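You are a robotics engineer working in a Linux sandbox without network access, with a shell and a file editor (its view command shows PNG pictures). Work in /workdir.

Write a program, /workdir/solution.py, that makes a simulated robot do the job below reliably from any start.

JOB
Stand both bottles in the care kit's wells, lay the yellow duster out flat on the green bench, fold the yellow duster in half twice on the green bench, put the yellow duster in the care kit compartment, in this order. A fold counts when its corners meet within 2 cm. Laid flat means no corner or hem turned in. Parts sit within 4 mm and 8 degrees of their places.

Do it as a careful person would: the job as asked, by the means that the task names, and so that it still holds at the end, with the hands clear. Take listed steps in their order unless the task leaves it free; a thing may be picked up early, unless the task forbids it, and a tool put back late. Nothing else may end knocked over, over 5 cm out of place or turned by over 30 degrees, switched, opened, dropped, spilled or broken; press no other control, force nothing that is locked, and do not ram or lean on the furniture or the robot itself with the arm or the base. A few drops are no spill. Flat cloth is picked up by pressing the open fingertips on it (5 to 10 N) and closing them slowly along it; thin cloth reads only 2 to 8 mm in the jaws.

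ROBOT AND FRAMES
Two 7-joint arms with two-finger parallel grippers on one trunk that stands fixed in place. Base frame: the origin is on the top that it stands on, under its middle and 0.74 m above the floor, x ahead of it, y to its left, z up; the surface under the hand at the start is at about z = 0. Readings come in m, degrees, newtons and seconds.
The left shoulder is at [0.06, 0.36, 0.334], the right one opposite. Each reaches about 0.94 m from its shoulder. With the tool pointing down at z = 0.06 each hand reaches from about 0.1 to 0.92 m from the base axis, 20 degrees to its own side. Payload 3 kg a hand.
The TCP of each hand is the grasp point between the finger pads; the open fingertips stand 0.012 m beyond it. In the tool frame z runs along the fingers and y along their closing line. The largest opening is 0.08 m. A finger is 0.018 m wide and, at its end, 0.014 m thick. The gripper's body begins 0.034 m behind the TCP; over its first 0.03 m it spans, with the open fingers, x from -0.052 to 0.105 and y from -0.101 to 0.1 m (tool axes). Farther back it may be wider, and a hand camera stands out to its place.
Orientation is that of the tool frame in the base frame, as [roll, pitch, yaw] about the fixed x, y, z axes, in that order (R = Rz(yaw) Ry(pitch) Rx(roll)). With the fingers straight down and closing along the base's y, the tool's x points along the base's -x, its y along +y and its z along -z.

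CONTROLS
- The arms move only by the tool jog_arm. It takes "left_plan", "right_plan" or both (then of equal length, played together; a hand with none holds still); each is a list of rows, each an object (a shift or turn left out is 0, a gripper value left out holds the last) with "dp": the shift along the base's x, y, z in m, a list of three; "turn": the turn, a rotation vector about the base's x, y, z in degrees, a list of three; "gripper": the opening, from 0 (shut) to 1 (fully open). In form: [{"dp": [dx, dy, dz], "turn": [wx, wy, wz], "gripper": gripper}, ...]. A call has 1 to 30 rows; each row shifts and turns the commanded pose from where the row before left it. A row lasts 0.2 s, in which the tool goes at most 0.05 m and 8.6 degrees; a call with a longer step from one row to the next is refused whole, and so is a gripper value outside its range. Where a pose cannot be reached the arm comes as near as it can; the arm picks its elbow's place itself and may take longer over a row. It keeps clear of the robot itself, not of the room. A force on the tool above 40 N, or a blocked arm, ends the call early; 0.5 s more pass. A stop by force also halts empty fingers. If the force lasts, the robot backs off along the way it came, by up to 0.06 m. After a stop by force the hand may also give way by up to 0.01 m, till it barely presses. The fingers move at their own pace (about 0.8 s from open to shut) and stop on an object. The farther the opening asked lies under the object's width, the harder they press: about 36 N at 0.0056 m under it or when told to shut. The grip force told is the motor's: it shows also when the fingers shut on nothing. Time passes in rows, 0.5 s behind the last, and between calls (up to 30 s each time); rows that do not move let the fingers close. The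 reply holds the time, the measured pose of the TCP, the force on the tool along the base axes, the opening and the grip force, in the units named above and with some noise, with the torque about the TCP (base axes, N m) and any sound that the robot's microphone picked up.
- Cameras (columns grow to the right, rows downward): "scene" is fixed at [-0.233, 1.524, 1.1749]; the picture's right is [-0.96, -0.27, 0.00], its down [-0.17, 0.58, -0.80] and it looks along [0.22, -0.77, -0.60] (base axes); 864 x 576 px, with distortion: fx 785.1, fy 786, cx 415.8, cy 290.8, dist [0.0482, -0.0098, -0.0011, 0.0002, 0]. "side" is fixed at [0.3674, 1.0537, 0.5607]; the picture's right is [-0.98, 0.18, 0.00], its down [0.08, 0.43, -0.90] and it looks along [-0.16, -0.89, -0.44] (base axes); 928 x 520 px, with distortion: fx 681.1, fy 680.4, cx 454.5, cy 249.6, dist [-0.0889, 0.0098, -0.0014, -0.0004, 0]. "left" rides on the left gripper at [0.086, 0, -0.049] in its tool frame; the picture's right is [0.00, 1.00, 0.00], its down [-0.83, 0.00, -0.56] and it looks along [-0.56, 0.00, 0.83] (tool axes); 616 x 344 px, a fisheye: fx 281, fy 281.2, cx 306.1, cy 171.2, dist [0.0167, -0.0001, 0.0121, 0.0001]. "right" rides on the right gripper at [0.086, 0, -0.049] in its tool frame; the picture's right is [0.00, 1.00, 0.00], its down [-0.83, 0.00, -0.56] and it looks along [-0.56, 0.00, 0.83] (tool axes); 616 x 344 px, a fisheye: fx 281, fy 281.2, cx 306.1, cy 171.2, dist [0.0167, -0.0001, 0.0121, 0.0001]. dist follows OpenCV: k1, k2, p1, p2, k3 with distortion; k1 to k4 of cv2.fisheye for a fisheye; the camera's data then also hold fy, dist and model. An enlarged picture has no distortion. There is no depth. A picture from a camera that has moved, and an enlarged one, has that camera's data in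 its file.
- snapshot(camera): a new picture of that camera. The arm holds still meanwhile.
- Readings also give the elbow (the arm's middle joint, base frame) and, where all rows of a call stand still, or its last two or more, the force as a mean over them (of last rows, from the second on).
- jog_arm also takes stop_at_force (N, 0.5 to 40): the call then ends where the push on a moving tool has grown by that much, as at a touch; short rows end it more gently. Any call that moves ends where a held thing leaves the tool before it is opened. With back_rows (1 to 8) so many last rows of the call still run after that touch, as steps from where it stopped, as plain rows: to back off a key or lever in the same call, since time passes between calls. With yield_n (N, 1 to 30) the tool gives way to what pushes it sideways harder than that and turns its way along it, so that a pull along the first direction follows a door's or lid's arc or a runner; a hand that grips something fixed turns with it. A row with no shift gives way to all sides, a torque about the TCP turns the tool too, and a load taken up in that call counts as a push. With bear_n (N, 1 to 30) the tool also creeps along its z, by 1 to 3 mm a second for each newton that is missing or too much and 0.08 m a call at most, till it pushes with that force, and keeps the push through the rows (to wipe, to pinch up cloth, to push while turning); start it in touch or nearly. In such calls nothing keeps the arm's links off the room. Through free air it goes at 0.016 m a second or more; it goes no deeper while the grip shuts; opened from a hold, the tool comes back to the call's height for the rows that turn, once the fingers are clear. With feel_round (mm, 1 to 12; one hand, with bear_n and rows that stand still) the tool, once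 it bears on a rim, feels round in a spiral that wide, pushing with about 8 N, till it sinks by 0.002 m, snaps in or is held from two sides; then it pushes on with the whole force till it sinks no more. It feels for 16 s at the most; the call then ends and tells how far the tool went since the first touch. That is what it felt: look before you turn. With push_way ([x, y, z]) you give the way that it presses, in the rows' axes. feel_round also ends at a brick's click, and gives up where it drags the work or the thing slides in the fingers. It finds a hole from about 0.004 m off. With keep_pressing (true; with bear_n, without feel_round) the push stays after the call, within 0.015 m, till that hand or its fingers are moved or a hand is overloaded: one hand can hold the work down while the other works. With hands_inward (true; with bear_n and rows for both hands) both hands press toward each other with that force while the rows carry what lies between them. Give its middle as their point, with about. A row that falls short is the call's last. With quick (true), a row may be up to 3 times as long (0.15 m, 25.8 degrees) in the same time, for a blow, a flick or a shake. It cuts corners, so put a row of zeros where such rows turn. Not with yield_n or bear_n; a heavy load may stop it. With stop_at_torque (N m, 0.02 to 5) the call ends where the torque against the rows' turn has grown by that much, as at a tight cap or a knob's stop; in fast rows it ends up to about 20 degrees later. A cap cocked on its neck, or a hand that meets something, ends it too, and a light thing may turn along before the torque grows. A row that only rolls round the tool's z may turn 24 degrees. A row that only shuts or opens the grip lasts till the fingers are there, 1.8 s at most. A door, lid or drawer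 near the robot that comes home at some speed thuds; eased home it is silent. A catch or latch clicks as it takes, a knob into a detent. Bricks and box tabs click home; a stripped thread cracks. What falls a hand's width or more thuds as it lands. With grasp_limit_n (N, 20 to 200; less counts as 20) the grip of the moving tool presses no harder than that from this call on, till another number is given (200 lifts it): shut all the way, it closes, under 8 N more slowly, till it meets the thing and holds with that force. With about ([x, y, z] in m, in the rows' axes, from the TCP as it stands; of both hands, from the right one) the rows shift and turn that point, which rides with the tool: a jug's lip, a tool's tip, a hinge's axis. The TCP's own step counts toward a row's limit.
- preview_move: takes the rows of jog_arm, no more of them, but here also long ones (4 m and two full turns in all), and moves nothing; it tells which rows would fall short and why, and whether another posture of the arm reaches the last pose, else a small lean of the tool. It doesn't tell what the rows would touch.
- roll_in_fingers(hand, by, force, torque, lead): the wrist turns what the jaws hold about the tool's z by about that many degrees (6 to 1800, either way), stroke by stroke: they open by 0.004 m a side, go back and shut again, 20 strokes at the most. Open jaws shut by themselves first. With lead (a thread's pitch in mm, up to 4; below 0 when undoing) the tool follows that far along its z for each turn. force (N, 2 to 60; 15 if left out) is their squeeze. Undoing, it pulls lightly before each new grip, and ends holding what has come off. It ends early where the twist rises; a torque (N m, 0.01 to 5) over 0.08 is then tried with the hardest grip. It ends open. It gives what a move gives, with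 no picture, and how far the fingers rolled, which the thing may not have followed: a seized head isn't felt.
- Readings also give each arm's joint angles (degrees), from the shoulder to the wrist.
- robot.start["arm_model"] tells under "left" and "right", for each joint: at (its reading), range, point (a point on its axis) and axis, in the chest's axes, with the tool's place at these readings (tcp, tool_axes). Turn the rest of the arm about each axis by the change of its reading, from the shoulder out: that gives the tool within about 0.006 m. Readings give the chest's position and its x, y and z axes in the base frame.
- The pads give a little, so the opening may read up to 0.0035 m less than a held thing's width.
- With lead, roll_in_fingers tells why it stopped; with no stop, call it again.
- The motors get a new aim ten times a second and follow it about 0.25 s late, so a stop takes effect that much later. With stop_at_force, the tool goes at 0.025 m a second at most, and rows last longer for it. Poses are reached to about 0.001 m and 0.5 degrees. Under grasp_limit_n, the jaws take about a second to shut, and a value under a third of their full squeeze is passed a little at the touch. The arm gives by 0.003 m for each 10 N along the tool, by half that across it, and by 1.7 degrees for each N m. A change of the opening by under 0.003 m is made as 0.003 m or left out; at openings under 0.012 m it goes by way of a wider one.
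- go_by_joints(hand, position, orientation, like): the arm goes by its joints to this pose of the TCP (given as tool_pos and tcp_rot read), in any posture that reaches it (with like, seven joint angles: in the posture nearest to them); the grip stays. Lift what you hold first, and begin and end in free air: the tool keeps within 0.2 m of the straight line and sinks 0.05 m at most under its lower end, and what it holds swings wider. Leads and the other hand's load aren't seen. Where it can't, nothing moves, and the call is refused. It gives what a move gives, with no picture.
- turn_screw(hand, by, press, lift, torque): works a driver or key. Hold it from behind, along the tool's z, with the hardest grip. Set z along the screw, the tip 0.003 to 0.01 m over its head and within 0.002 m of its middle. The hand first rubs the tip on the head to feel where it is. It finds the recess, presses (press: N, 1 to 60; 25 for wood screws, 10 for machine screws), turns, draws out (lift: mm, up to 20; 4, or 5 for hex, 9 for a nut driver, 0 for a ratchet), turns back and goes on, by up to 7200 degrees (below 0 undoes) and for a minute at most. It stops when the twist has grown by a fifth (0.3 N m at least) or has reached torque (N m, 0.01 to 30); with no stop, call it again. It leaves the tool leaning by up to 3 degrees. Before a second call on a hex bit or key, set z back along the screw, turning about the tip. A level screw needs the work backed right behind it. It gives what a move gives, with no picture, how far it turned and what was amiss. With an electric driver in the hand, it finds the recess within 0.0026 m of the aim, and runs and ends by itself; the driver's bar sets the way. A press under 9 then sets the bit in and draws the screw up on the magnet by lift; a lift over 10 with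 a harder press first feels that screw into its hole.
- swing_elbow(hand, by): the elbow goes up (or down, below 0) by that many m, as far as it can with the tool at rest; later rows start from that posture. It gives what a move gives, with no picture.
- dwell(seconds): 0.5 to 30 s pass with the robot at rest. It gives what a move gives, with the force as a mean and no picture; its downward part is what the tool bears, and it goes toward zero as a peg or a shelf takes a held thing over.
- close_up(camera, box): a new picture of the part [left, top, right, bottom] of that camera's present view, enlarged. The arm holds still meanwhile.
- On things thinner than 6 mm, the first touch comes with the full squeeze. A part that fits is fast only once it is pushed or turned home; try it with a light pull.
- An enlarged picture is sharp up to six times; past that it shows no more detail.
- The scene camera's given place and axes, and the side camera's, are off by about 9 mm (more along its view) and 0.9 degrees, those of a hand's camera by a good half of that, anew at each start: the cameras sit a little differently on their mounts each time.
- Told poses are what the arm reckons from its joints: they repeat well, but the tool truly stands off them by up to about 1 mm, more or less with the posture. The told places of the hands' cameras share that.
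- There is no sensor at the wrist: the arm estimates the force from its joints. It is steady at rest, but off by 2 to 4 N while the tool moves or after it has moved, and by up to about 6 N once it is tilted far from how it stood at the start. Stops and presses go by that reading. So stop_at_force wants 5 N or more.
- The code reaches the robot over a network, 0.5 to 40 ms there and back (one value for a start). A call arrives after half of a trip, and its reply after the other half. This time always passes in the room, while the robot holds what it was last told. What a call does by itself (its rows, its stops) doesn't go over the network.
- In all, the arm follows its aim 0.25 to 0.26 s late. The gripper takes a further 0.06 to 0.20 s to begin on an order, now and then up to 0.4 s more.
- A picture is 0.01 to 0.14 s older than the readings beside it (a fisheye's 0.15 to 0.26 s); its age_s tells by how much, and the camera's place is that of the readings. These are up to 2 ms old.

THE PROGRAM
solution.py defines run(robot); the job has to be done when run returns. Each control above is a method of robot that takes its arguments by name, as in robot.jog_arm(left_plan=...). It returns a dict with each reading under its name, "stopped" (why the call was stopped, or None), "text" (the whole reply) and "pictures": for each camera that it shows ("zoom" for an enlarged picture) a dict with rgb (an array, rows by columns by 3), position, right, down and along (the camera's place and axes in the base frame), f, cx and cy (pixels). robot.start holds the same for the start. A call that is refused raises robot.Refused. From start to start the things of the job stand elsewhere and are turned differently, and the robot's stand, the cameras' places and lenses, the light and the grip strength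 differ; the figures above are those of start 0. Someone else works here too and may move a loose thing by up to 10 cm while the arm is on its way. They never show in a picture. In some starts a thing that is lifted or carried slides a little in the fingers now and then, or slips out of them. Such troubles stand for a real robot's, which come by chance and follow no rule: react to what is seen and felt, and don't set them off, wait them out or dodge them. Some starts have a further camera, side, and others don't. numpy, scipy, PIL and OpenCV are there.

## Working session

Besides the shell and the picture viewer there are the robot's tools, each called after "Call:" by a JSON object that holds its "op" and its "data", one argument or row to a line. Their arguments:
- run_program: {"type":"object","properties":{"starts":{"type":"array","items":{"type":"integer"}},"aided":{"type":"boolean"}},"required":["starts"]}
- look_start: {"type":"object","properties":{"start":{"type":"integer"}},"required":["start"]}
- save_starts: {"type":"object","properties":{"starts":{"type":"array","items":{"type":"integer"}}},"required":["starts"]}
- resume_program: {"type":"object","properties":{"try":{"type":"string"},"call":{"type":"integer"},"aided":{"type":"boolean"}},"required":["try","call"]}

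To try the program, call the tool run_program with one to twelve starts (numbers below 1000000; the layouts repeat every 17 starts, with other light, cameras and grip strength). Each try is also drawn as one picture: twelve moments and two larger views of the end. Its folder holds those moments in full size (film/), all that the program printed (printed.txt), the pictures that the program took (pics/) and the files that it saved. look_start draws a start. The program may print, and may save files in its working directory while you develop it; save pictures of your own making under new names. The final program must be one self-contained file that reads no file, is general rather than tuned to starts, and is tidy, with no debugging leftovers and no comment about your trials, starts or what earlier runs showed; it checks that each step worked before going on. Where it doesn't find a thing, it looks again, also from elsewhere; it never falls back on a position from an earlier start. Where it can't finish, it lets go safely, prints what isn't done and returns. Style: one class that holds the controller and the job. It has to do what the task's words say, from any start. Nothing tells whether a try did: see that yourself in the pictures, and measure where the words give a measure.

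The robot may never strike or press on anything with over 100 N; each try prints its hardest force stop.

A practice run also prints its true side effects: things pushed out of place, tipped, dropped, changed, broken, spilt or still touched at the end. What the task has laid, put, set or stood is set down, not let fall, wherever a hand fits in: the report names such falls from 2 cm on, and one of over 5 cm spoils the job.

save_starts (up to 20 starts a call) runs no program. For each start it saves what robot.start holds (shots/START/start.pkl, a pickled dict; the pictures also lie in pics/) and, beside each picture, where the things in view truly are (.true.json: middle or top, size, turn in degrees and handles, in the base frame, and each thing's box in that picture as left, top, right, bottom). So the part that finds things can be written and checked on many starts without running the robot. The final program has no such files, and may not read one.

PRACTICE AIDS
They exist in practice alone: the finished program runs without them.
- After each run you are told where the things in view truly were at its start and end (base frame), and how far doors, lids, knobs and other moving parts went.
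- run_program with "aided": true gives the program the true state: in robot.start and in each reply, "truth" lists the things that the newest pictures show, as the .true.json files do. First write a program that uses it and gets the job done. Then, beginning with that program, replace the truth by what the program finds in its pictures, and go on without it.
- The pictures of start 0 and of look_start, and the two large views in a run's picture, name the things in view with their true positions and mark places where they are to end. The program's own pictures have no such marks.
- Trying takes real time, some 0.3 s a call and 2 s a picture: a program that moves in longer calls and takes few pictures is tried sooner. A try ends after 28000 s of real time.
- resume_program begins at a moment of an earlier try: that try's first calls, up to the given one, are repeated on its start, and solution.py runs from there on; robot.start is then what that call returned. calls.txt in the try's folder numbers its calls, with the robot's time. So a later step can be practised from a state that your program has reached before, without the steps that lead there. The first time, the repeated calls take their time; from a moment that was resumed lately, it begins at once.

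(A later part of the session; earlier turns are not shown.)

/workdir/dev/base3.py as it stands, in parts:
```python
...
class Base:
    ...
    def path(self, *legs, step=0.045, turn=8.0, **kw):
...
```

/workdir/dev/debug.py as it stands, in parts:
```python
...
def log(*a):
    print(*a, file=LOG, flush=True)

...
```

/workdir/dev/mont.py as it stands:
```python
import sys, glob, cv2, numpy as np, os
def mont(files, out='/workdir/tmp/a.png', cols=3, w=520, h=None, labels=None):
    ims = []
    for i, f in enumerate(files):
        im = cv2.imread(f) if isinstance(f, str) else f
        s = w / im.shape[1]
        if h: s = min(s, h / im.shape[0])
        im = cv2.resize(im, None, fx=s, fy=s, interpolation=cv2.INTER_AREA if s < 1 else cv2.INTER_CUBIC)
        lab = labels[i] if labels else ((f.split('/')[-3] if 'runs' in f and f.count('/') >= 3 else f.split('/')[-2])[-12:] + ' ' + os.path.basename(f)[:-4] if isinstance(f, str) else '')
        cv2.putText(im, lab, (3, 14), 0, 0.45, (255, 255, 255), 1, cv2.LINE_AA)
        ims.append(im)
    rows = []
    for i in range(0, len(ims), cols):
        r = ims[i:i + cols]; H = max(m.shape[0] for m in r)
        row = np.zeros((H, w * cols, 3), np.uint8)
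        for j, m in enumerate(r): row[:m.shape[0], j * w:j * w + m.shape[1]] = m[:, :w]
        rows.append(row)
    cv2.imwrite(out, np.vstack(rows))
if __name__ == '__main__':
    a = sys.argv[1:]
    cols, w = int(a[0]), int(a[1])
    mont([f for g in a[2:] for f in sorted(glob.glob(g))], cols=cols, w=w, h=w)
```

View /workdir/tmp/a.png

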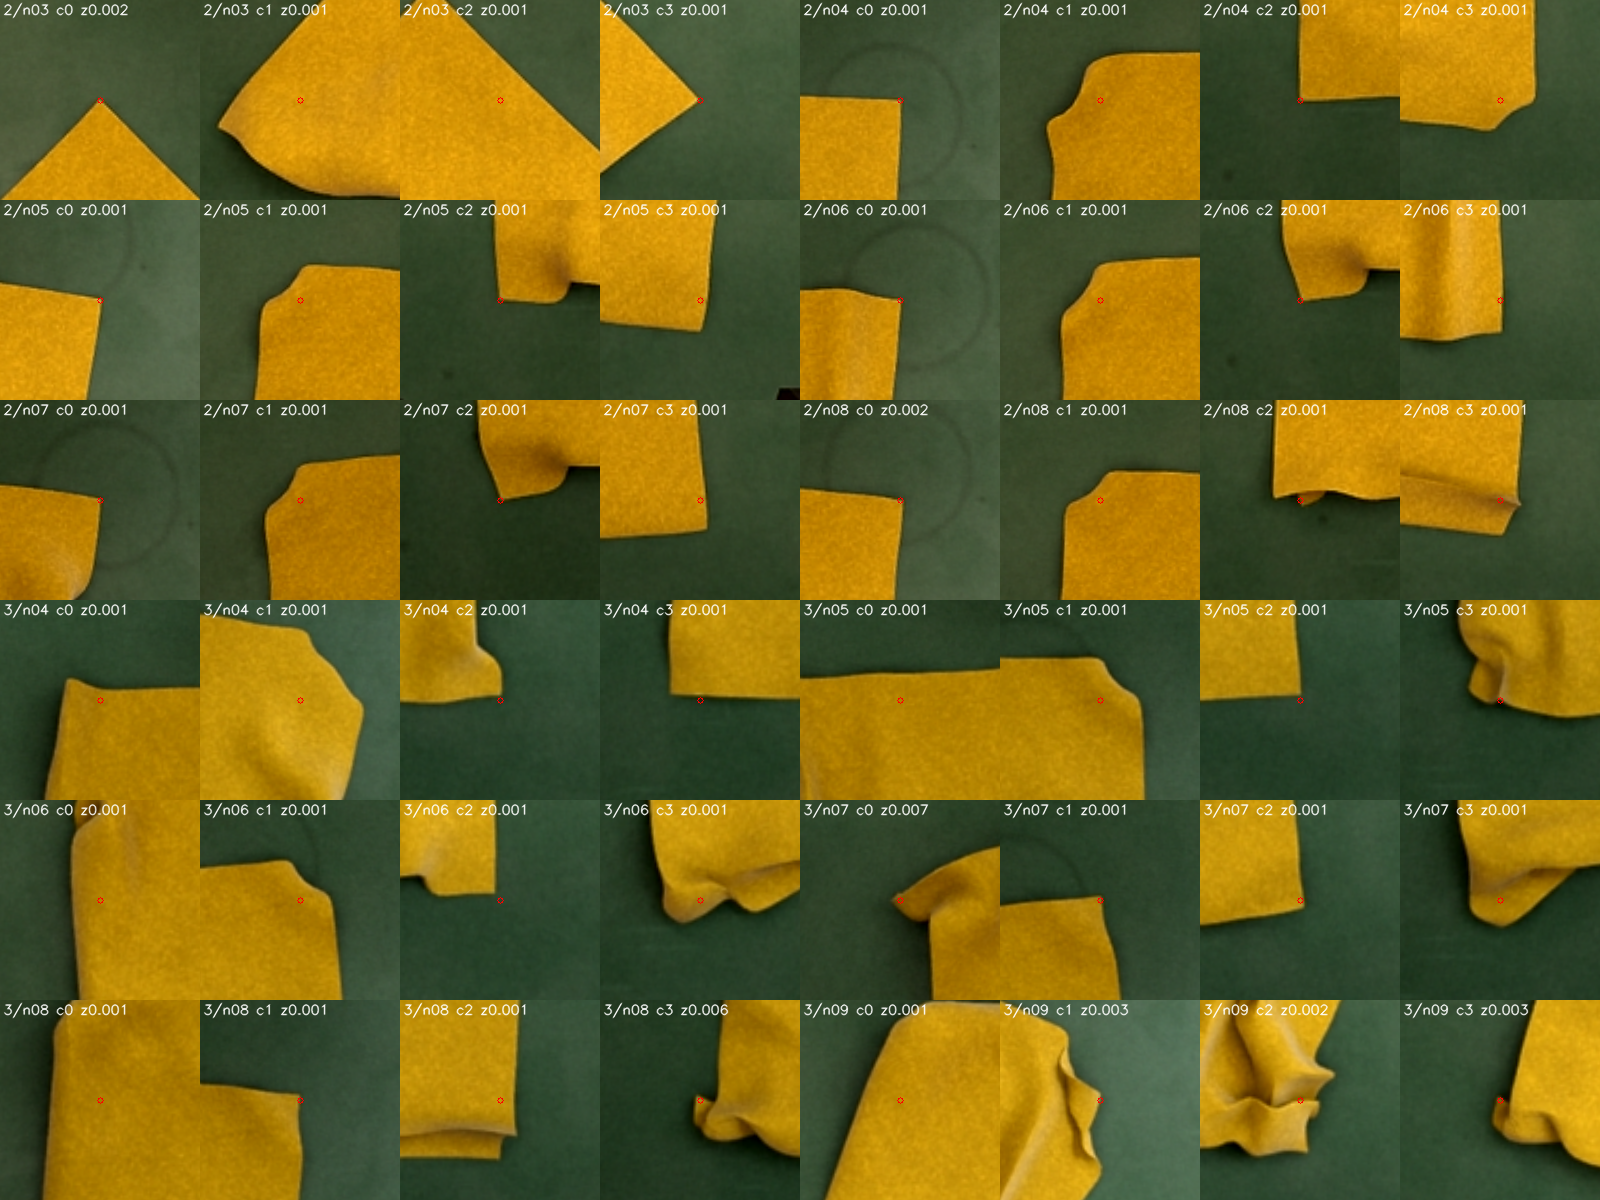

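```bash
cd /workdir; cat > tmp/tr2.py <<'E'
import glob,re,numpy as np
rows=[]
for f in glob.glob('runs/012_start*/log.txt'):
    L=open(f).read().split('\n')
    for i,l in enumerate(L):
        if l.startswith('TRIAL'):
            P=eval(l[6:].replace('np.float64','').replace('np.str_',''))
            if not P['held']: continue
            k=i
            while 'RES note' not in L[k]: k-=1
            seg=L[k:i]; m=[n for n,x in enumerate(seg) if 'close_up' in x][-1]
            if 'truth' not in seg[m+1]: continue
            C=np.array(eval(re.search(r'(\[\[.*?\]\])',seg[m+1]).group(1)))
            tcp=np.array(eval(re.search(r'\| [lr]\d+ (\[.*?\])',[x for x in seg[:m] if 'jog_arm' in x][-1]).group(1)))
            n=np.argmin(np.linalg.norm(C[:,:2]-tcp[:2],axis=1)); u=np.array(P['u'])
            nxt=[x for x in L[i:i+8] if 'truth' in x]
            after=(np.array(eval(re.search(r'(\[\[.*?\]\])',nxt[0]).group(1)))[n,:2]-P['corner'])@-u*1000 if nxt else np.nan
            d=C[n,:2]-tcp[:2]
            rows.append((P['mode'],P['w'],P['b'],P['close'],P['rel'],round(-d@u*1000),round(abs(d@[-u[1],u[0]])*1000),round(C[n,2]*1000),P['o1'],P['g1'],round(after) if after==after else None))
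for r in sorted(rows,key=lambda r:(r[4],r[0],r[2])): print(*r)
E
python3 tmp/tr2.py; grep -l HELD -r /dev/null; python3 - <<'E'
import glob,sys
sys.path.insert(0,'/workdir/dev'); from mont import mont
fs=[]
for f in glob.glob('/workdir/runs/012_start*/log.txt'):
    for l in open(f):
        if l.startswith('TRIAL') and "'held': True" in l and "'along'" in l:
            P=eval(l[6:].replace('np.float64','').replace('np.str_','')); fs.append((P['b'],f.replace('log.txt',f"j{P['n']:02d}.jpg")))
fs=[f for _,f in sorted(fs)][::2][:12]
mont(fs,cols=6,w=270)
E
```

```text
along 0.038 0.003 direct back 6 6 1 0.0026 12.0 14
along 0.038 0.007 asym back 13 12 1 0.0027 15.0 14
along 0.038 0.012 asym back 13 11 1 0.0027 16.6 10
along 0.038 0.012 asym back 15 11 1 0.0027 13.1 19
along 0.026 0.012 direct back 14 6 0 0.0019 21.4 31
along 0.038 0.012 asym back 23 9 1 0.0283 0.1 29
along 0.026 0.012 asym back 21 10 1 0.0075 32.9 -10
along 0.038 0.012 asym back 14 9 1 0.0022 35.5 -7
diag 0.026 0.003 direct back 11 3 0 0.0022 40.6 13
diag 0.026 0.007 direct back 11 0 0 0.0022 41.6 9
diag 0.018 0.007 direct back 11 2 1 0.0018 9.3 14
diag 0.038 0.012 asym back 20 1 1 0.0022 25.8 5
along 0.038 0.003 asym plain 1 10 0 0.0024 40.0 -23
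along 0.038 0.003 limit plain 15 9 1 0.0017 34.8 -17
along 0.038 0.003 asym plain 13 6 1 0.0022 35.8 -39
along 0.038 0.007 direct plain 13 12 1 0.0029 11.4 -14
along 0.038 0.012 limit plain 12 5 0 0.0029 9.0 -50
along 0.038 0.012 direct plain 13 6 0 0.0024 26.5 -34
along 0.038 0.012 direct plain 15 12 1 0.0022 36.3 -10
along 0.038 0.012 direct plain 13 9 1 0.0026 16.9 -3
diag 0.038 0.003 asym plain 1 4 1 0.0023 28.3 -17
diag 0.038 0.003 limit plain 10 0 0 0.0026 7.8 10
diag 0.038 0.007 limit plain 11 5 1 0.002 41.4 -23
diag 0.038 0.007 asym plain 13 2 1 0.0023 41.2 -16
diag 0.038 0.007 asym plain 7 1 0 0.0029 6.7 -36
diag 0.038 0.012 asym plain 13 3 1 0.0023 9.9 None
along 0.038 0.003 limit unpinch 13 7 1 0.0026 17.4 14
along 0.038 0.003 asym unpinch 5 6 1 0.0021 9.2 -25
along 0.038 0.007 direct unpinch 15 8 1 0.0016 42.5 6
along 0.038 0.007 asym unpinch 13 9 1 0.0028 9.0 8
along 0.038 0.007 direct unpinch 11 12 1 0.0031 9.3 15
along 0.038 0.007 asym unpinch 11 9 1 0.0024 10.5 28
along 0.026 0.007 asym unpinch 19 10 1 0.008 25.8 6
along 0.038 0.007 asym unpinch 13 10 1 0.0025 19.0 9
along 0.038 0.012 limit unpinch 14 11 1 0.0024 40.0 1
along 0.038 0.012 direct unpinch 14 7 1 0.0025 21.8 8
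diag 0.038 0.003 direct unpinch 5 1 0 0.0024 14.4 14
diag 0.038 0.007 limit unpinch 3 2 0 0.0031 10.0 21
diag 0.026 0.012 asym unpinch 11 0 1 0.0018 43.2 4
diag 0.038 0.012 direct unpinch 16 1 1 0.0024 8.7 9
diag 0.038 0.012 direct unpinch 15 1 1 0.0024 22.0 -8
diag 0.018 0.012 direct unpinch 13 4 1 0.0019 13.0 0
```

View /workdir/tmp/a.png

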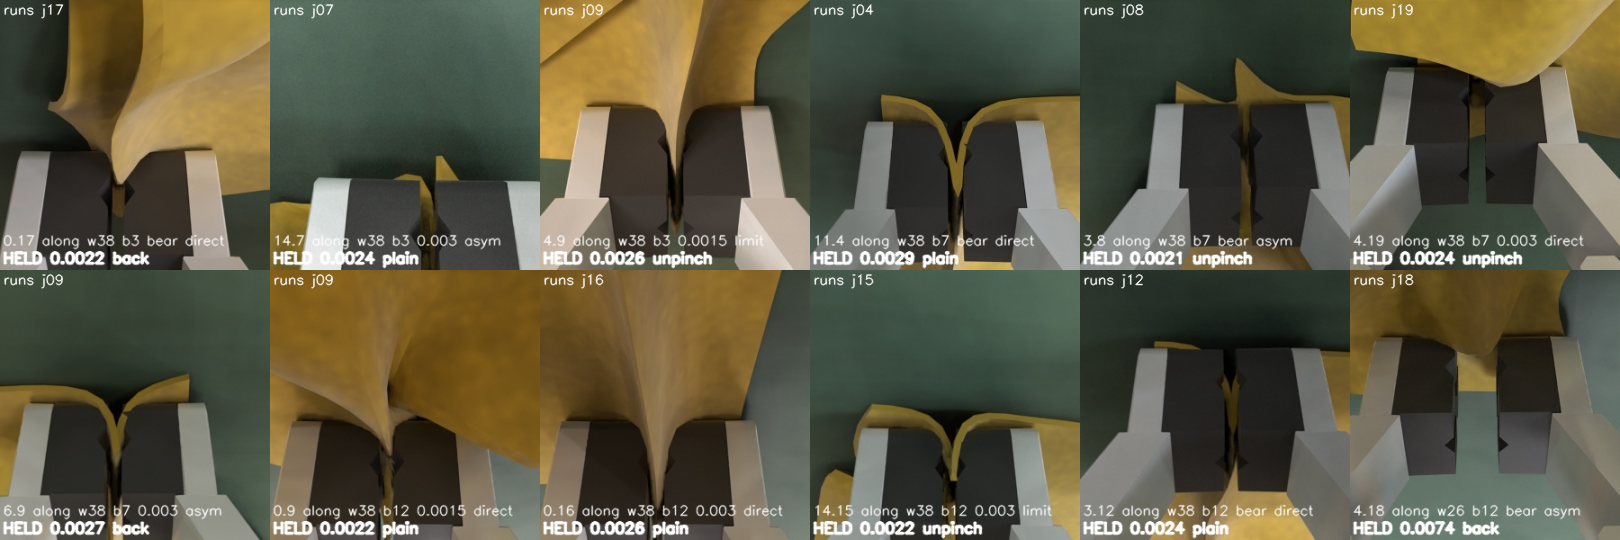

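```bash
cd /workdir; ls runs/013_start14/pics | tail -22 | grep png | tr '\n' ' '; sed -n '/FLAT/,$p' runs/013_start14/log.txt | grep -E "RES|touch|truth|!!" | cut -c1-210; python3 dev/mont.py 5 320 runs/013_start14/n1{4,5,7,9}.jpg $(ls runs/013_start14/pics/*zoom*.png | tail -11)
```

```text
283_zoom.png 284_zoom.png 293_zoom.png 294_zoom.png 305_zoom.png 307_zoom.png 308_zoom.png 316_zoom.png 317_zoom.png 328_zoom.png 346_zoom.png RES note 13 FLAT 0 1.059 0.96 call 241 rt 1357
RES note 14 fold 0.3 1.059 0.96 call 241 rt 1358
RES seen {'right': array([-0.001,  0.004]), 'left': array([-0.005,  0.002])}
  !! stopped in row 5 (right hand): the force on the tool changed by as much as was asked; the commanded pose now lies on the row's line, as far along as the tool got [] q=[22.9, 44.5, 18.0, 105.0, -23.1, 33.7,
touch {'right': np.float64(0.0027), 'left': np.float64(0.0016)}
RES pinch 0 {'right': (0.0024, 40.6, array([ 0.248, -0.061,  1.588,  0.   ,  0.044])), 'left': (0.0024, 39.8, array([ 0.542, -0.055,  1.588,  0.   ,  0.044]))}
   truth [[0.234, -0.061, 0.003], [0.547, -0.061, 0.001], [0.549, 0.121, 0.105], [0.234, 0.12, 0.105]] open 0.64 top 0.134 sides [0.313 0.21  0.315 0.208]
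RES seen {'right': array([ 0.002, -0.021]), 'left': array([-0.004, -0.02 ])}
  !! stopped in row 6 (right hand): the force on the tool changed by as much as was asked; the commanded pose now lies on the row's line, as far along as the tool got [] q=[21.5, 39.2, 15.3, 113.8, -20.5, 29.2,
  !! stopped in row 6 (left hand): the force on the tool changed by as much as was asked; the commanded pose now lies on the row's line, as far along as the tool got [] q=[22.1, 40.7, 14.7, 113.2, -20.8, 28.3, 
touch {'right': np.float64(0.0045), 'left': np.float64(0.0032)}
   truth [[0.237, -0.073, 0.005], [0.544, -0.073, 0.001], [0.545, -0.048, 0.003], [0.238, -0.056, 0.005]] open 0.52 top 0.018 sides [0.307 0.025 0.307 0.017]
RES RESULT F1t {'mode': 'towel', 'ahead': 0.0} d01 d23 | d12 d30 | d02 d13 [307. 307.  25.  17. 309. 306.] [0.161 0.324] 0.96
RES note 15 F1t 0 0.555 0.52 call 263 rt 1448
RES note 16 fold 1.0 0.555 0.52 call 263 rt 1448
RES seen {'left': array([0.002, 0.002]), 'right': array([ 0.004, -0.001])}
  !! stopped in row 5 (left hand): the force on the tool changed by as much as was asked; the commanded pose now lies on the row's line, as far along as the tool got [] q=[41.9, 19.6, 2.8, 159.6, -37.6, 1.2, -7
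  !! stopped in row 5 (right hand): the force on the tool changed by as much as was asked; the commanded pose now lies on the row's line, as far along as the tool got [] q=[41.9, 19.5, 2.8, 159.6, -37.6, 1.3, -
touch {'left': np.float64(0.0027), 'right': np.float64(0.003)}
RES pinch 0 {'left': (0.0065, 28.4, array([  0.264,   0.079, -90.   ,   0.   ,   0.044])), 'right': (0.0026, 10.0, array([ 0.266, -0.063, 90.   ,  0.   ,  0.044]))}
   truth [[0.466, -0.039, 0.114], [0.316, -0.017, 0.001], [0.317, 0.06, 0.014], [0.497, 0.013, 0.039]] open 0.3 top 0.134 sides [0.189 0.078 0.188 0.096]
RES seen {'left': array([-0.019, -0.027]), 'right': array([-0.014,  0.019])}
  !! stopped in row 5 (left hand): the force on the tool changed by as much as was asked; the commanded pose now lies on the row's line, as far along as the tool got [] q=[29.6, 19.9, 6.1, 155.6, -25.9, 5.1, -2
  !! stopped in row 6 (right hand): the force on the tool changed by as much as was asked; the commanded pose now lies on the row's line, as far along as the tool got [] q=[29.6, 19.8, 6.2, 155.6, -25.9, 5.1, -
touch {'left': np.float64(0.0086), 'right': np.float64(0.0039)}
   truth [[0.28, -0.04, 0.003], [0.264, -0.017, 0.001], [0.286, 0.057, 0.009], [0.412, 0.021, 0.009]] open 0.25 top 0.044 sides [0.028 0.078 0.131 0.146]
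RES RESULT F2t {'mode': 'towel', 'ahead': 0.0} d01 d23 | d12 d30 | d02 d13 [ 28. 131.  78. 146.  97. 153.] [0.156 0.196] 0.77
RES note 17 F2t 0 0.26 0.25 call 285 rt 1564
RES note 18 away 7.1 0.26 0.25 call 285 rt 1564
  !! stopped in row 7 (right hand): the force on the tool changed by as much as was asked; the commanded pose now lies on the row's line, as far along as the tool got [] q=[-9.6, -11.1, 8.0, 134.1, 1.5, 66.9, -
touch {'right': np.float64(0.0037)}
RES pinch 0 {'right': (0.0024, 39.5, array([  0.274,  -0.023, 129.039,   0.   ,   0.044]))}
RES MOVED yellow oil bottle [0.315, -0.26, 0.054] [0.316, -0.264, 0.055] 6
RES MOVED yellow oil bottle [0.315, -0.264, 0.055] [0.316, -0.259, 0.054] 0
  !! stopped in row 5 (right hand): the force on the tool changed by as much as was asked; the commanded pose now lies on the row's line, as far along as the tool got [] q=[-9.6, -11.1, 8.0, 134.1, 1.5, 66.9, -
touch {'right': np.float64(0.0073)}
  !! stopped in row 2 (right hand): the force on the tool passed its limit at 40 N (the readings are from after the stop); the commanded pose is now the measured one [] q=[-9.6, -11.1, 8.0, 134.1, 1.5, 66.9, -2
   truth [[0.308, -0.487, 0.018], [0.253, -0.474, 0.006], [0.292, -0.299, 0.031], [0.419, -0.302, 0.001]] open 0.35 top 0.107 sides [0.058 0.181 0.131 0.216]
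RES RESULT PUT {'mode': 'towel', 'ahead': 0.0} d01 d23 | d12 d30 | d02 d13 [ 58. 131. 181. 216. 189. 239.] [0.178 0.299] 0.68
RES note 19 PUT 0 0.405 0.35 call 302 rt 1652
```

View /workdir/tmp/a.png

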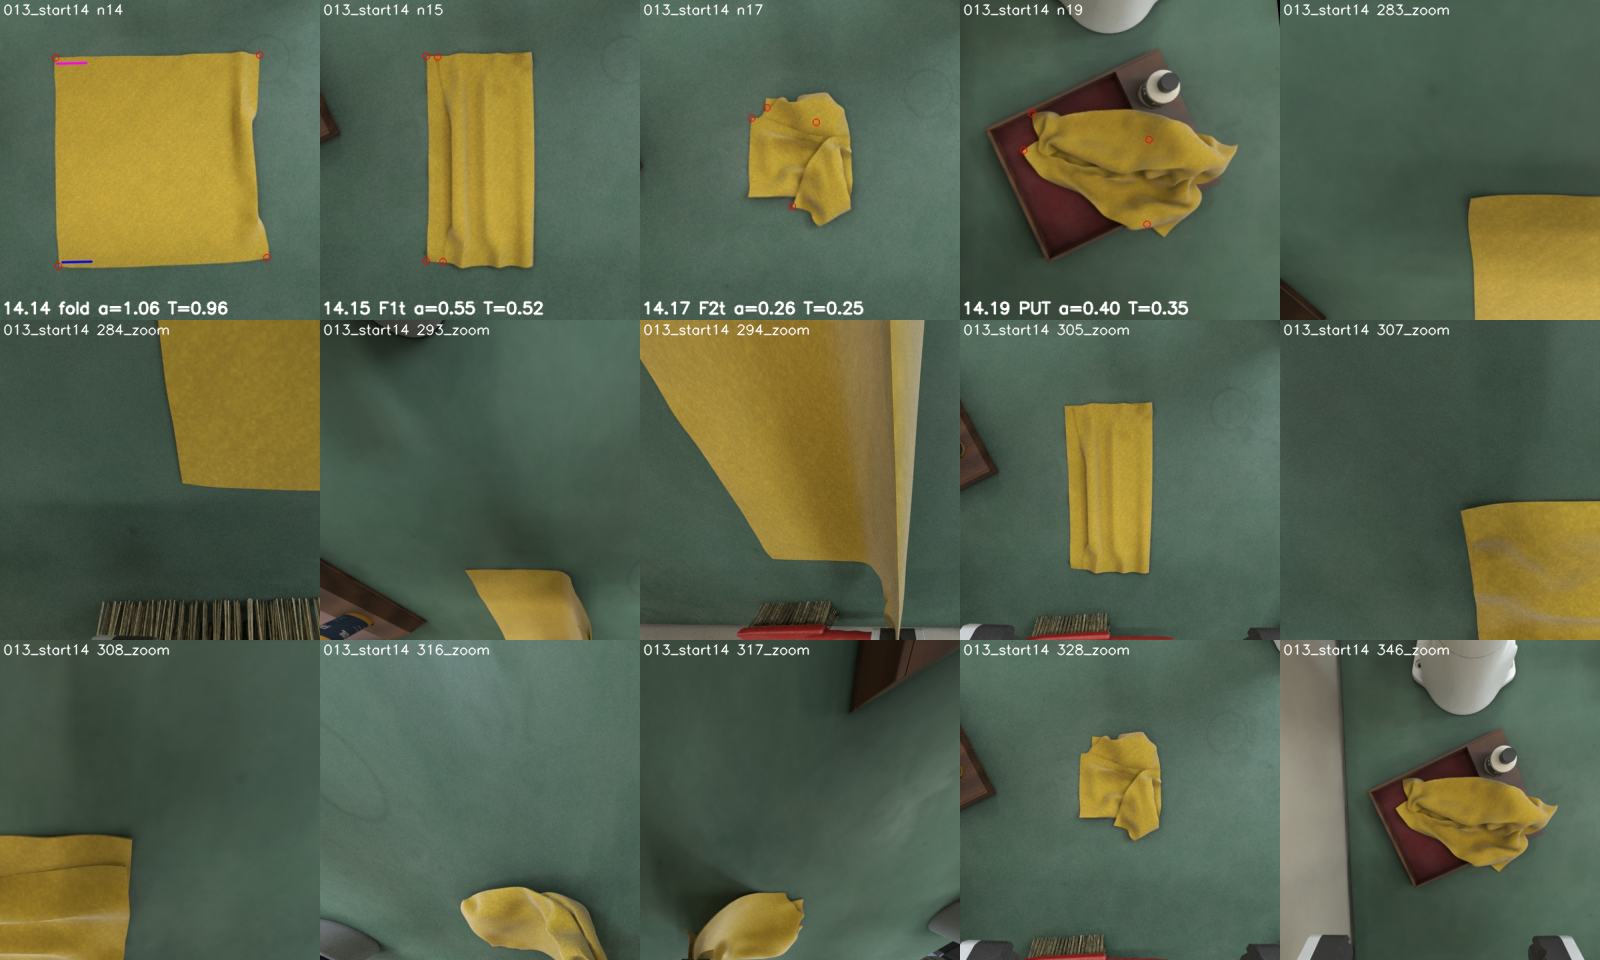

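```bash
cd /workdir; wc -l src/*.py dev/*.py; cat src/00_head.py src/10_math.py
```

```text
    50 src/00_head.py
   181 src/10_math.py
   262 src/20_motion.py
   285 src/30_seeing.py
   110 src/40_bottles.py
    98 src/50_duster.py
   232 src/60_cloth.py
   107 src/70_fold.py
    54 dev/base0.py
    68 dev/base1.py
   100 dev/base2.py
   140 dev/base3.py
    60 dev/debug.py
     8 dev/e_bottle.py
    17 dev/e_flat.py
    35 dev/e_fold.py
    91 dev/e_pinch.py
    11 dev/e_survey.py
    20 dev/fake.py
    10 dev/lg.py
    22 dev/mont.py
     1 dev/starts.py
  1962 total
"""Stows two bottles in a care kit, then spreads, folds and stows a duster.

A hand pose is the array [x, y, z, yaw, pitch, roll, opening]: the TCP in m, the turn about the
vertical (0: jaws close along y, camera toward the robot), the degrees by which the wrist leans
away from the camera (pitch) and along the closing line (roll), and the jaws' opening in m.
"""
import itertools

import cv2
import numpy as np
from scipy.optimize import least_squares
from scipy.spatial.transform import Rotation

LEFT, RIGHT = 'left', 'right'
HANDS = (LEFT, RIGHT)
OTHER = {LEFT: RIGHT, RIGHT: LEFT}
SIDE = {LEFT: 1.0, RIGHT: -1.0}
SQUARE = np.array([[1, 1], [-1, 1], [-1, -1], [1, -1]])
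FULL_OPENING = 0.08
FINGERS_DOWN = Rotation.from_euler('y', 180, degrees=True)
CAMERA_MOUNT = np.array([0.086, 0.0, -0.049])
CAMERA_AXES = np.array([[0, 1, 0], [-0.827, 0, -0.562], [-0.562, 0, 0.827]])

# Balls (tool x, y, z, radius) that enclose the two fingers, the gripper, its camera and the wrist.
HAND_BALLS = np.array([
    [0, 0, -0.004, 0.014], [0, 0, -0.004, 0.014], [0, -0.07, -0.066, 0.036], [0, -0.025, -0.066, 0.036],
    [0, 0.025, -0.066, 0.036], [0, 0.07, -0.066, 0.036], [0.088, 0, -0.052, 0.022],
    [0.05, 0, -0.08, 0.025], [-0.035, 0, -0.07, 0.028], [0, -0.04, -0.13, 0.052],
    [0, 0.04, -0.13, 0.052], [0, 0, -0.19, 0.058], [0, 0, -0.255, 0.05]])
UPPER_ARM, FOREARM, WRIST_OFFSET, HAND_LENGTH = 0.327, 0.393, 0.088, 0.2104
SPAN_RANGE = (0.245, 0.68)
RESTING_JOINTS = (-1.0, -11.0, 0.0, 134.0, 0.0, 67.0, -1.0)
ELBOW = len(HAND_BALLS) + 5
LEANS = np.array(list(itertools.product((-20.0, -10.0, 0.0, 10.0, 20.0, 32.0, 45.0), (-18.0, 0.0, 18.0))))
MAST_BALLS = np.array([[0, 0, z, 0.06] for z in np.arange(0.03, 0.9, 0.08)])
BASE_BALLS = np.array([[0, 0, -0.28, 0.085], [0, 0, -0.2, 0.075], [0, 0, -0.11, 0.085], [0, 0, 0, 0.11]])

MAP_ORIGIN, MAP_SHAPE, MAP_CELL = np.array([-0.1, -0.8]), (450, 800), 0.002
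CLUTTER_HEIGHT, HANDLE_HEIGHT = 0.12, 0.063

# The kit's own frame has its origin in the kit's middle and x toward the wells.
KIT_HALF, KIT_TOP, KIT_FLOOR = np.array([0.135, 0.105]), 0.03, 0.005
COMPARTMENT_MIDDLE, COMPARTMENT_HALF = np.array([-0.0315, 0.0]), np.array([0.098, 0.1])
CAP_RADIUS, CAP_HEIGHT, SHOULDER_HEIGHT = 0.01, 0.018, 0.012
BOTTLES = {
    'yellow oil bottle': dict(radius=0.015, height=0.098, label=(0.029, 0.0635), well=(0.1, -0.048), white=False),
    'white polish bottle': dict(radius=0.02, height=0.113, label=(0.0425, 0.0765), well=(0.1, 0.047), white=True)}

DUSTER = 0.3
PINCH, PINCH_INSET, FINGER_HALF = 0.044, 0.008, 0.009


class Trouble(Exception):
    """A step could not be done."""


def unit(vector):
    return np.asarray(vector, float) / max(np.linalg.norm(vector), 1e-9)


def heading(degrees):
    return np.array([np.cos(np.radians(degrees)), np.sin(np.radians(degrees))])


def bearing(vector):
    return float(np.degrees(np.arctan2(vector[1], vector[0])))


def across(vector):
    return np.array([-vector[1], vector[0]])


def wrapped(degrees, period=360.0):
    return (degrees + period / 2) % period - period / 2


def turned(vectors, degrees):
    """Plane vectors turned about the vertical."""
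    along = heading(degrees)
    return np.asarray(vectors, float) @ np.array([along, across(along)])


def raised(points, z):
    """Plane points at height z."""
    points = np.asarray(points, float)
    return np.concatenate([points, np.broadcast_to(z, points.shape[:-1])[..., None]], axis=-1)


def grid(*axes):
    return np.stack(np.meshgrid(*axes, indexing='ij'), axis=-1).reshape(-1, len(axes))


def pose_of(xy, z, yaw=0.0, pitch=0.0, roll=0.0, opening=FULL_OPENING):
    return np.array([xy[0], xy[1], z, yaw, pitch, roll, opening], float)


def changed(pose, xy=None, z=None, yaw=None, pitch=None, roll=None, opening=None):
    pose = np.array(pose, float)
    for place, value in zip((slice(0, 2), 2, 3, 4, 5, 6), (xy, z, yaw, pitch, roll, opening)):
        if value is not None:
            pose[..., place] = value
    return pose


def shut(legs):
    return [{hand: changed(pose, opening=0.0) for hand, pose in leg.items()} for leg in legs]


def rotation_of(pose):
    yaw, pitch, roll = np.moveaxis(pose[..., 3:6], -1, 0)
    turn = Rotation.from_rotvec(np.stack([0 * yaw, 0 * yaw, yaw], axis=-1), degrees=True)
    return turn * Rotation.from_rotvec(np.stack([-roll, pitch, 0 * yaw], axis=-1), degrees=True) * FINGERS_DOWN


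def drawn_back(pose, distance):
    """The pose moved back along the fingers."""
    pose = np.array(pose, float)
    pose[..., :3] -= distance * rotation_of(pose).apply([0, 0, 1])
    return pose


def shoulder_of(hand):
    return np.array([0.06, 0.36 * SIDE[hand], 0.334])


def arm_balls(hand, poses):
    """Balls (x, y, z, radius) that enclose the arm at each pose, and the shoulder-wrist spans."""
    poses = np.atleast_2d(poses)
    axes, shoulder = rotation_of(poses).as_matrix(), shoulder_of(hand)
    local = np.repeat(HAND_BALLS[None, :, :3], len(poses), axis=0)
    local[:, :2, 1] = (poses[:, 6:] / 2 + 0.006) * [-1, 1]
    centres = poses[:, None, :3] + local @ axes.transpose(0, 2, 1)
    fingers = axes[:, :, 2]
    top = poses[:, :3] - HAND_LENGTH * fingers
    inward = shoulder - top - fingers * np.sum((shoulder - top) * fingers, axis=1, keepdims=True)
    wrist = top + WRIST_OFFSET * inward / np.linalg.norm(inward, axis=1, keepdims=True)
    span = np.linalg.norm(wrist - shoulder, axis=1, keepdims=True)
    line = (wrist - shoulder) / span
    up = [0, 0, 1] - line * line[:, 2:]
    foot = (UPPER_ARM ** 2 - FOREARM ** 2 + span ** 2) / (2 * span)
    rise = np.sqrt(np.maximum(UPPER_ARM ** 2 - foot ** 2, 0))
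    elbow = shoulder + foot * line + rise * up / np.linalg.norm(up, axis=1, keepdims=True)
    links = [wrist + (elbow - wrist) * share for share in np.linspace(0, 1, 6)] + [(elbow + shoulder) / 2]
    centres = np.concatenate([centres, np.stack(links, axis=1)], axis=1)
    radii = np.concatenate([HAND_BALLS[:, 3], [0.08, 0.085, 0.075, 0.07, 0.075, 0.085, 0.085]])
    return np.concatenate([centres, np.broadcast_to(radii[:, None], centres.shape[:2] + (1,))], axis=2), span[:, 0]


def ball_gap(one, other):
    """The least distance between two sets of balls, for each pose."""
    apart = np.linalg.norm(one[..., :, None, :3] - other[..., None, :, :3], axis=-1)
    return (apart - one[..., :, None, 3] - other[..., None, :, 3]).min(axis=(-2, -1))


def rays_of(view, pixels):
    """Directions, in the camera's axes, in which these pixels look."""
    pixels = np.asarray(pixels, float).reshape(-1, 2)
    flat = (pixels - [view['cx'], view['cy']]) / [view['f'], view.get('fy', view['f'])]
    if view.get('model') == 'fisheye':
        flat = cv2.fisheye.undistortPoints(flat[None], np.eye(3), np.array(view['dist'], float))[0]
    rays = np.column_stack([flat, np.ones(len(flat))])
    return rays / np.linalg.norm(rays, axis=1, keepdims=True)


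def pixels_of(view, points):
    """Where points of the base frame show in a picture."""
    local = (np.asarray(points, float) - view['place']) @ view['axes']
    flat = local[..., :2] / np.maximum(local[..., 2:], 1e-3)
    if view.get('model') == 'fisheye':
        radius = np.maximum(np.linalg.norm(flat, axis=-1, keepdims=True), 1e-9)
        angle = np.arctan(radius)
        flat = flat / radius * angle * np.polyval([*view['dist'][3::-1], 1.0], angle ** 2)
    return flat * [view['f'], view.get('fy', view['f'])] + [view['cx'], view['cy']]


def on_level(view, pixels, z):
    """The points (x, y) at height z that these pixels show."""
    rays = rays_of(view, pixels) @ view['axes'].T
    reach = (z - view['place'][2]) / np.minimum(rays[:, 2:], -1e-3)
    return view['place'][:2] + rays[:, :2] * reach


def top_view(view, image, origin, shape, cell, z=0.0, fill=0.0):
    """An image of this view redrawn from above at height z: rows along x, columns along y."""
    x, y = np.meshgrid(*(origin[i] + cell * np.arange(shape[i]) for i in (0, 1)), indexing='ij')
    pixels = pixels_of(view, np.dstack([x, y, np.full_like(x, z)])).astype(np.float32)
    return cv2.remap(image.astype(np.float32), pixels[..., 0], pixels[..., 1], cv2.INTER_LINEAR,
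                     borderValue=(fill,) * 4)


def disc(radius):
    return cv2.getStructuringElement(cv2.MORPH_ELLIPSE, (2 * radius + 1, 2 * radius + 1))


def blurred(image, sigma):
    return cv2.GaussianBlur(image.astype(np.float32), (0, 0), sigma)


def peak_of(scores):
    """Row and column of the highest score, to a fraction of a cell; None if it lies on the rim."""
    row, column = np.unravel_index(np.argmax(scores), scores.shape)
    if not (0 < row < scores.shape[0] - 1 and 0 < column < scores.shape[1] - 1):
        return None
    lines = (scores[row - 1:row + 2, column], scores[row, column - 1:column + 2])
    return np.array([row, column]) + [0.5 * (a - c) / min(a - 2 * b + c, -1e-9) for a, b, c in lines]


def sampled(view, image, points):
    """The image's values at the places where these points show; 0 outside the picture."""
    pixels = pixels_of(view, points).astype(np.float32)
    flat = pixels.reshape(-1, 2)
    values = [cv2.remap(image, part[None, :, 0], part[None, :, 1], cv2.INTER_LINEAR)[0]
              for part in np.array_split(flat, len(flat) // 30000 + 1)]
    return np.concatenate(values).reshape(pixels.shape[:-1] + image.shape[2:])


def edge_strength(view, points, normals, gap):
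    """The mean change of colour across an outline; points has the outline on its last but one axis."""
    inner, outer = (sampled(view, view['smooth'], points + side * gap * normals) for side in (-1, 1))
    seen = np.minimum(inner[..., 3], outer[..., 3]) > 0.99
    return np.mean(np.sqrt(np.linalg.norm((inner - outer)[..., :3], axis=-1)) * seen, axis=-1)


def climbed(score, start, steps, reach=3):
    """Searches ever finer grids around start for the values of highest score(candidates, gap)."""
    best = np.array(start, float)
    for scale in (1.0, 0.4, 0.15):
        candidates = best + grid(*[np.arange(-reach, reach + 1) * step * scale for step in steps])
        scores = score(candidates, max(steps[0] * scale, 0.0006))
        best = candidates[np.argmax(scores)]
    return best, scores.max()
```

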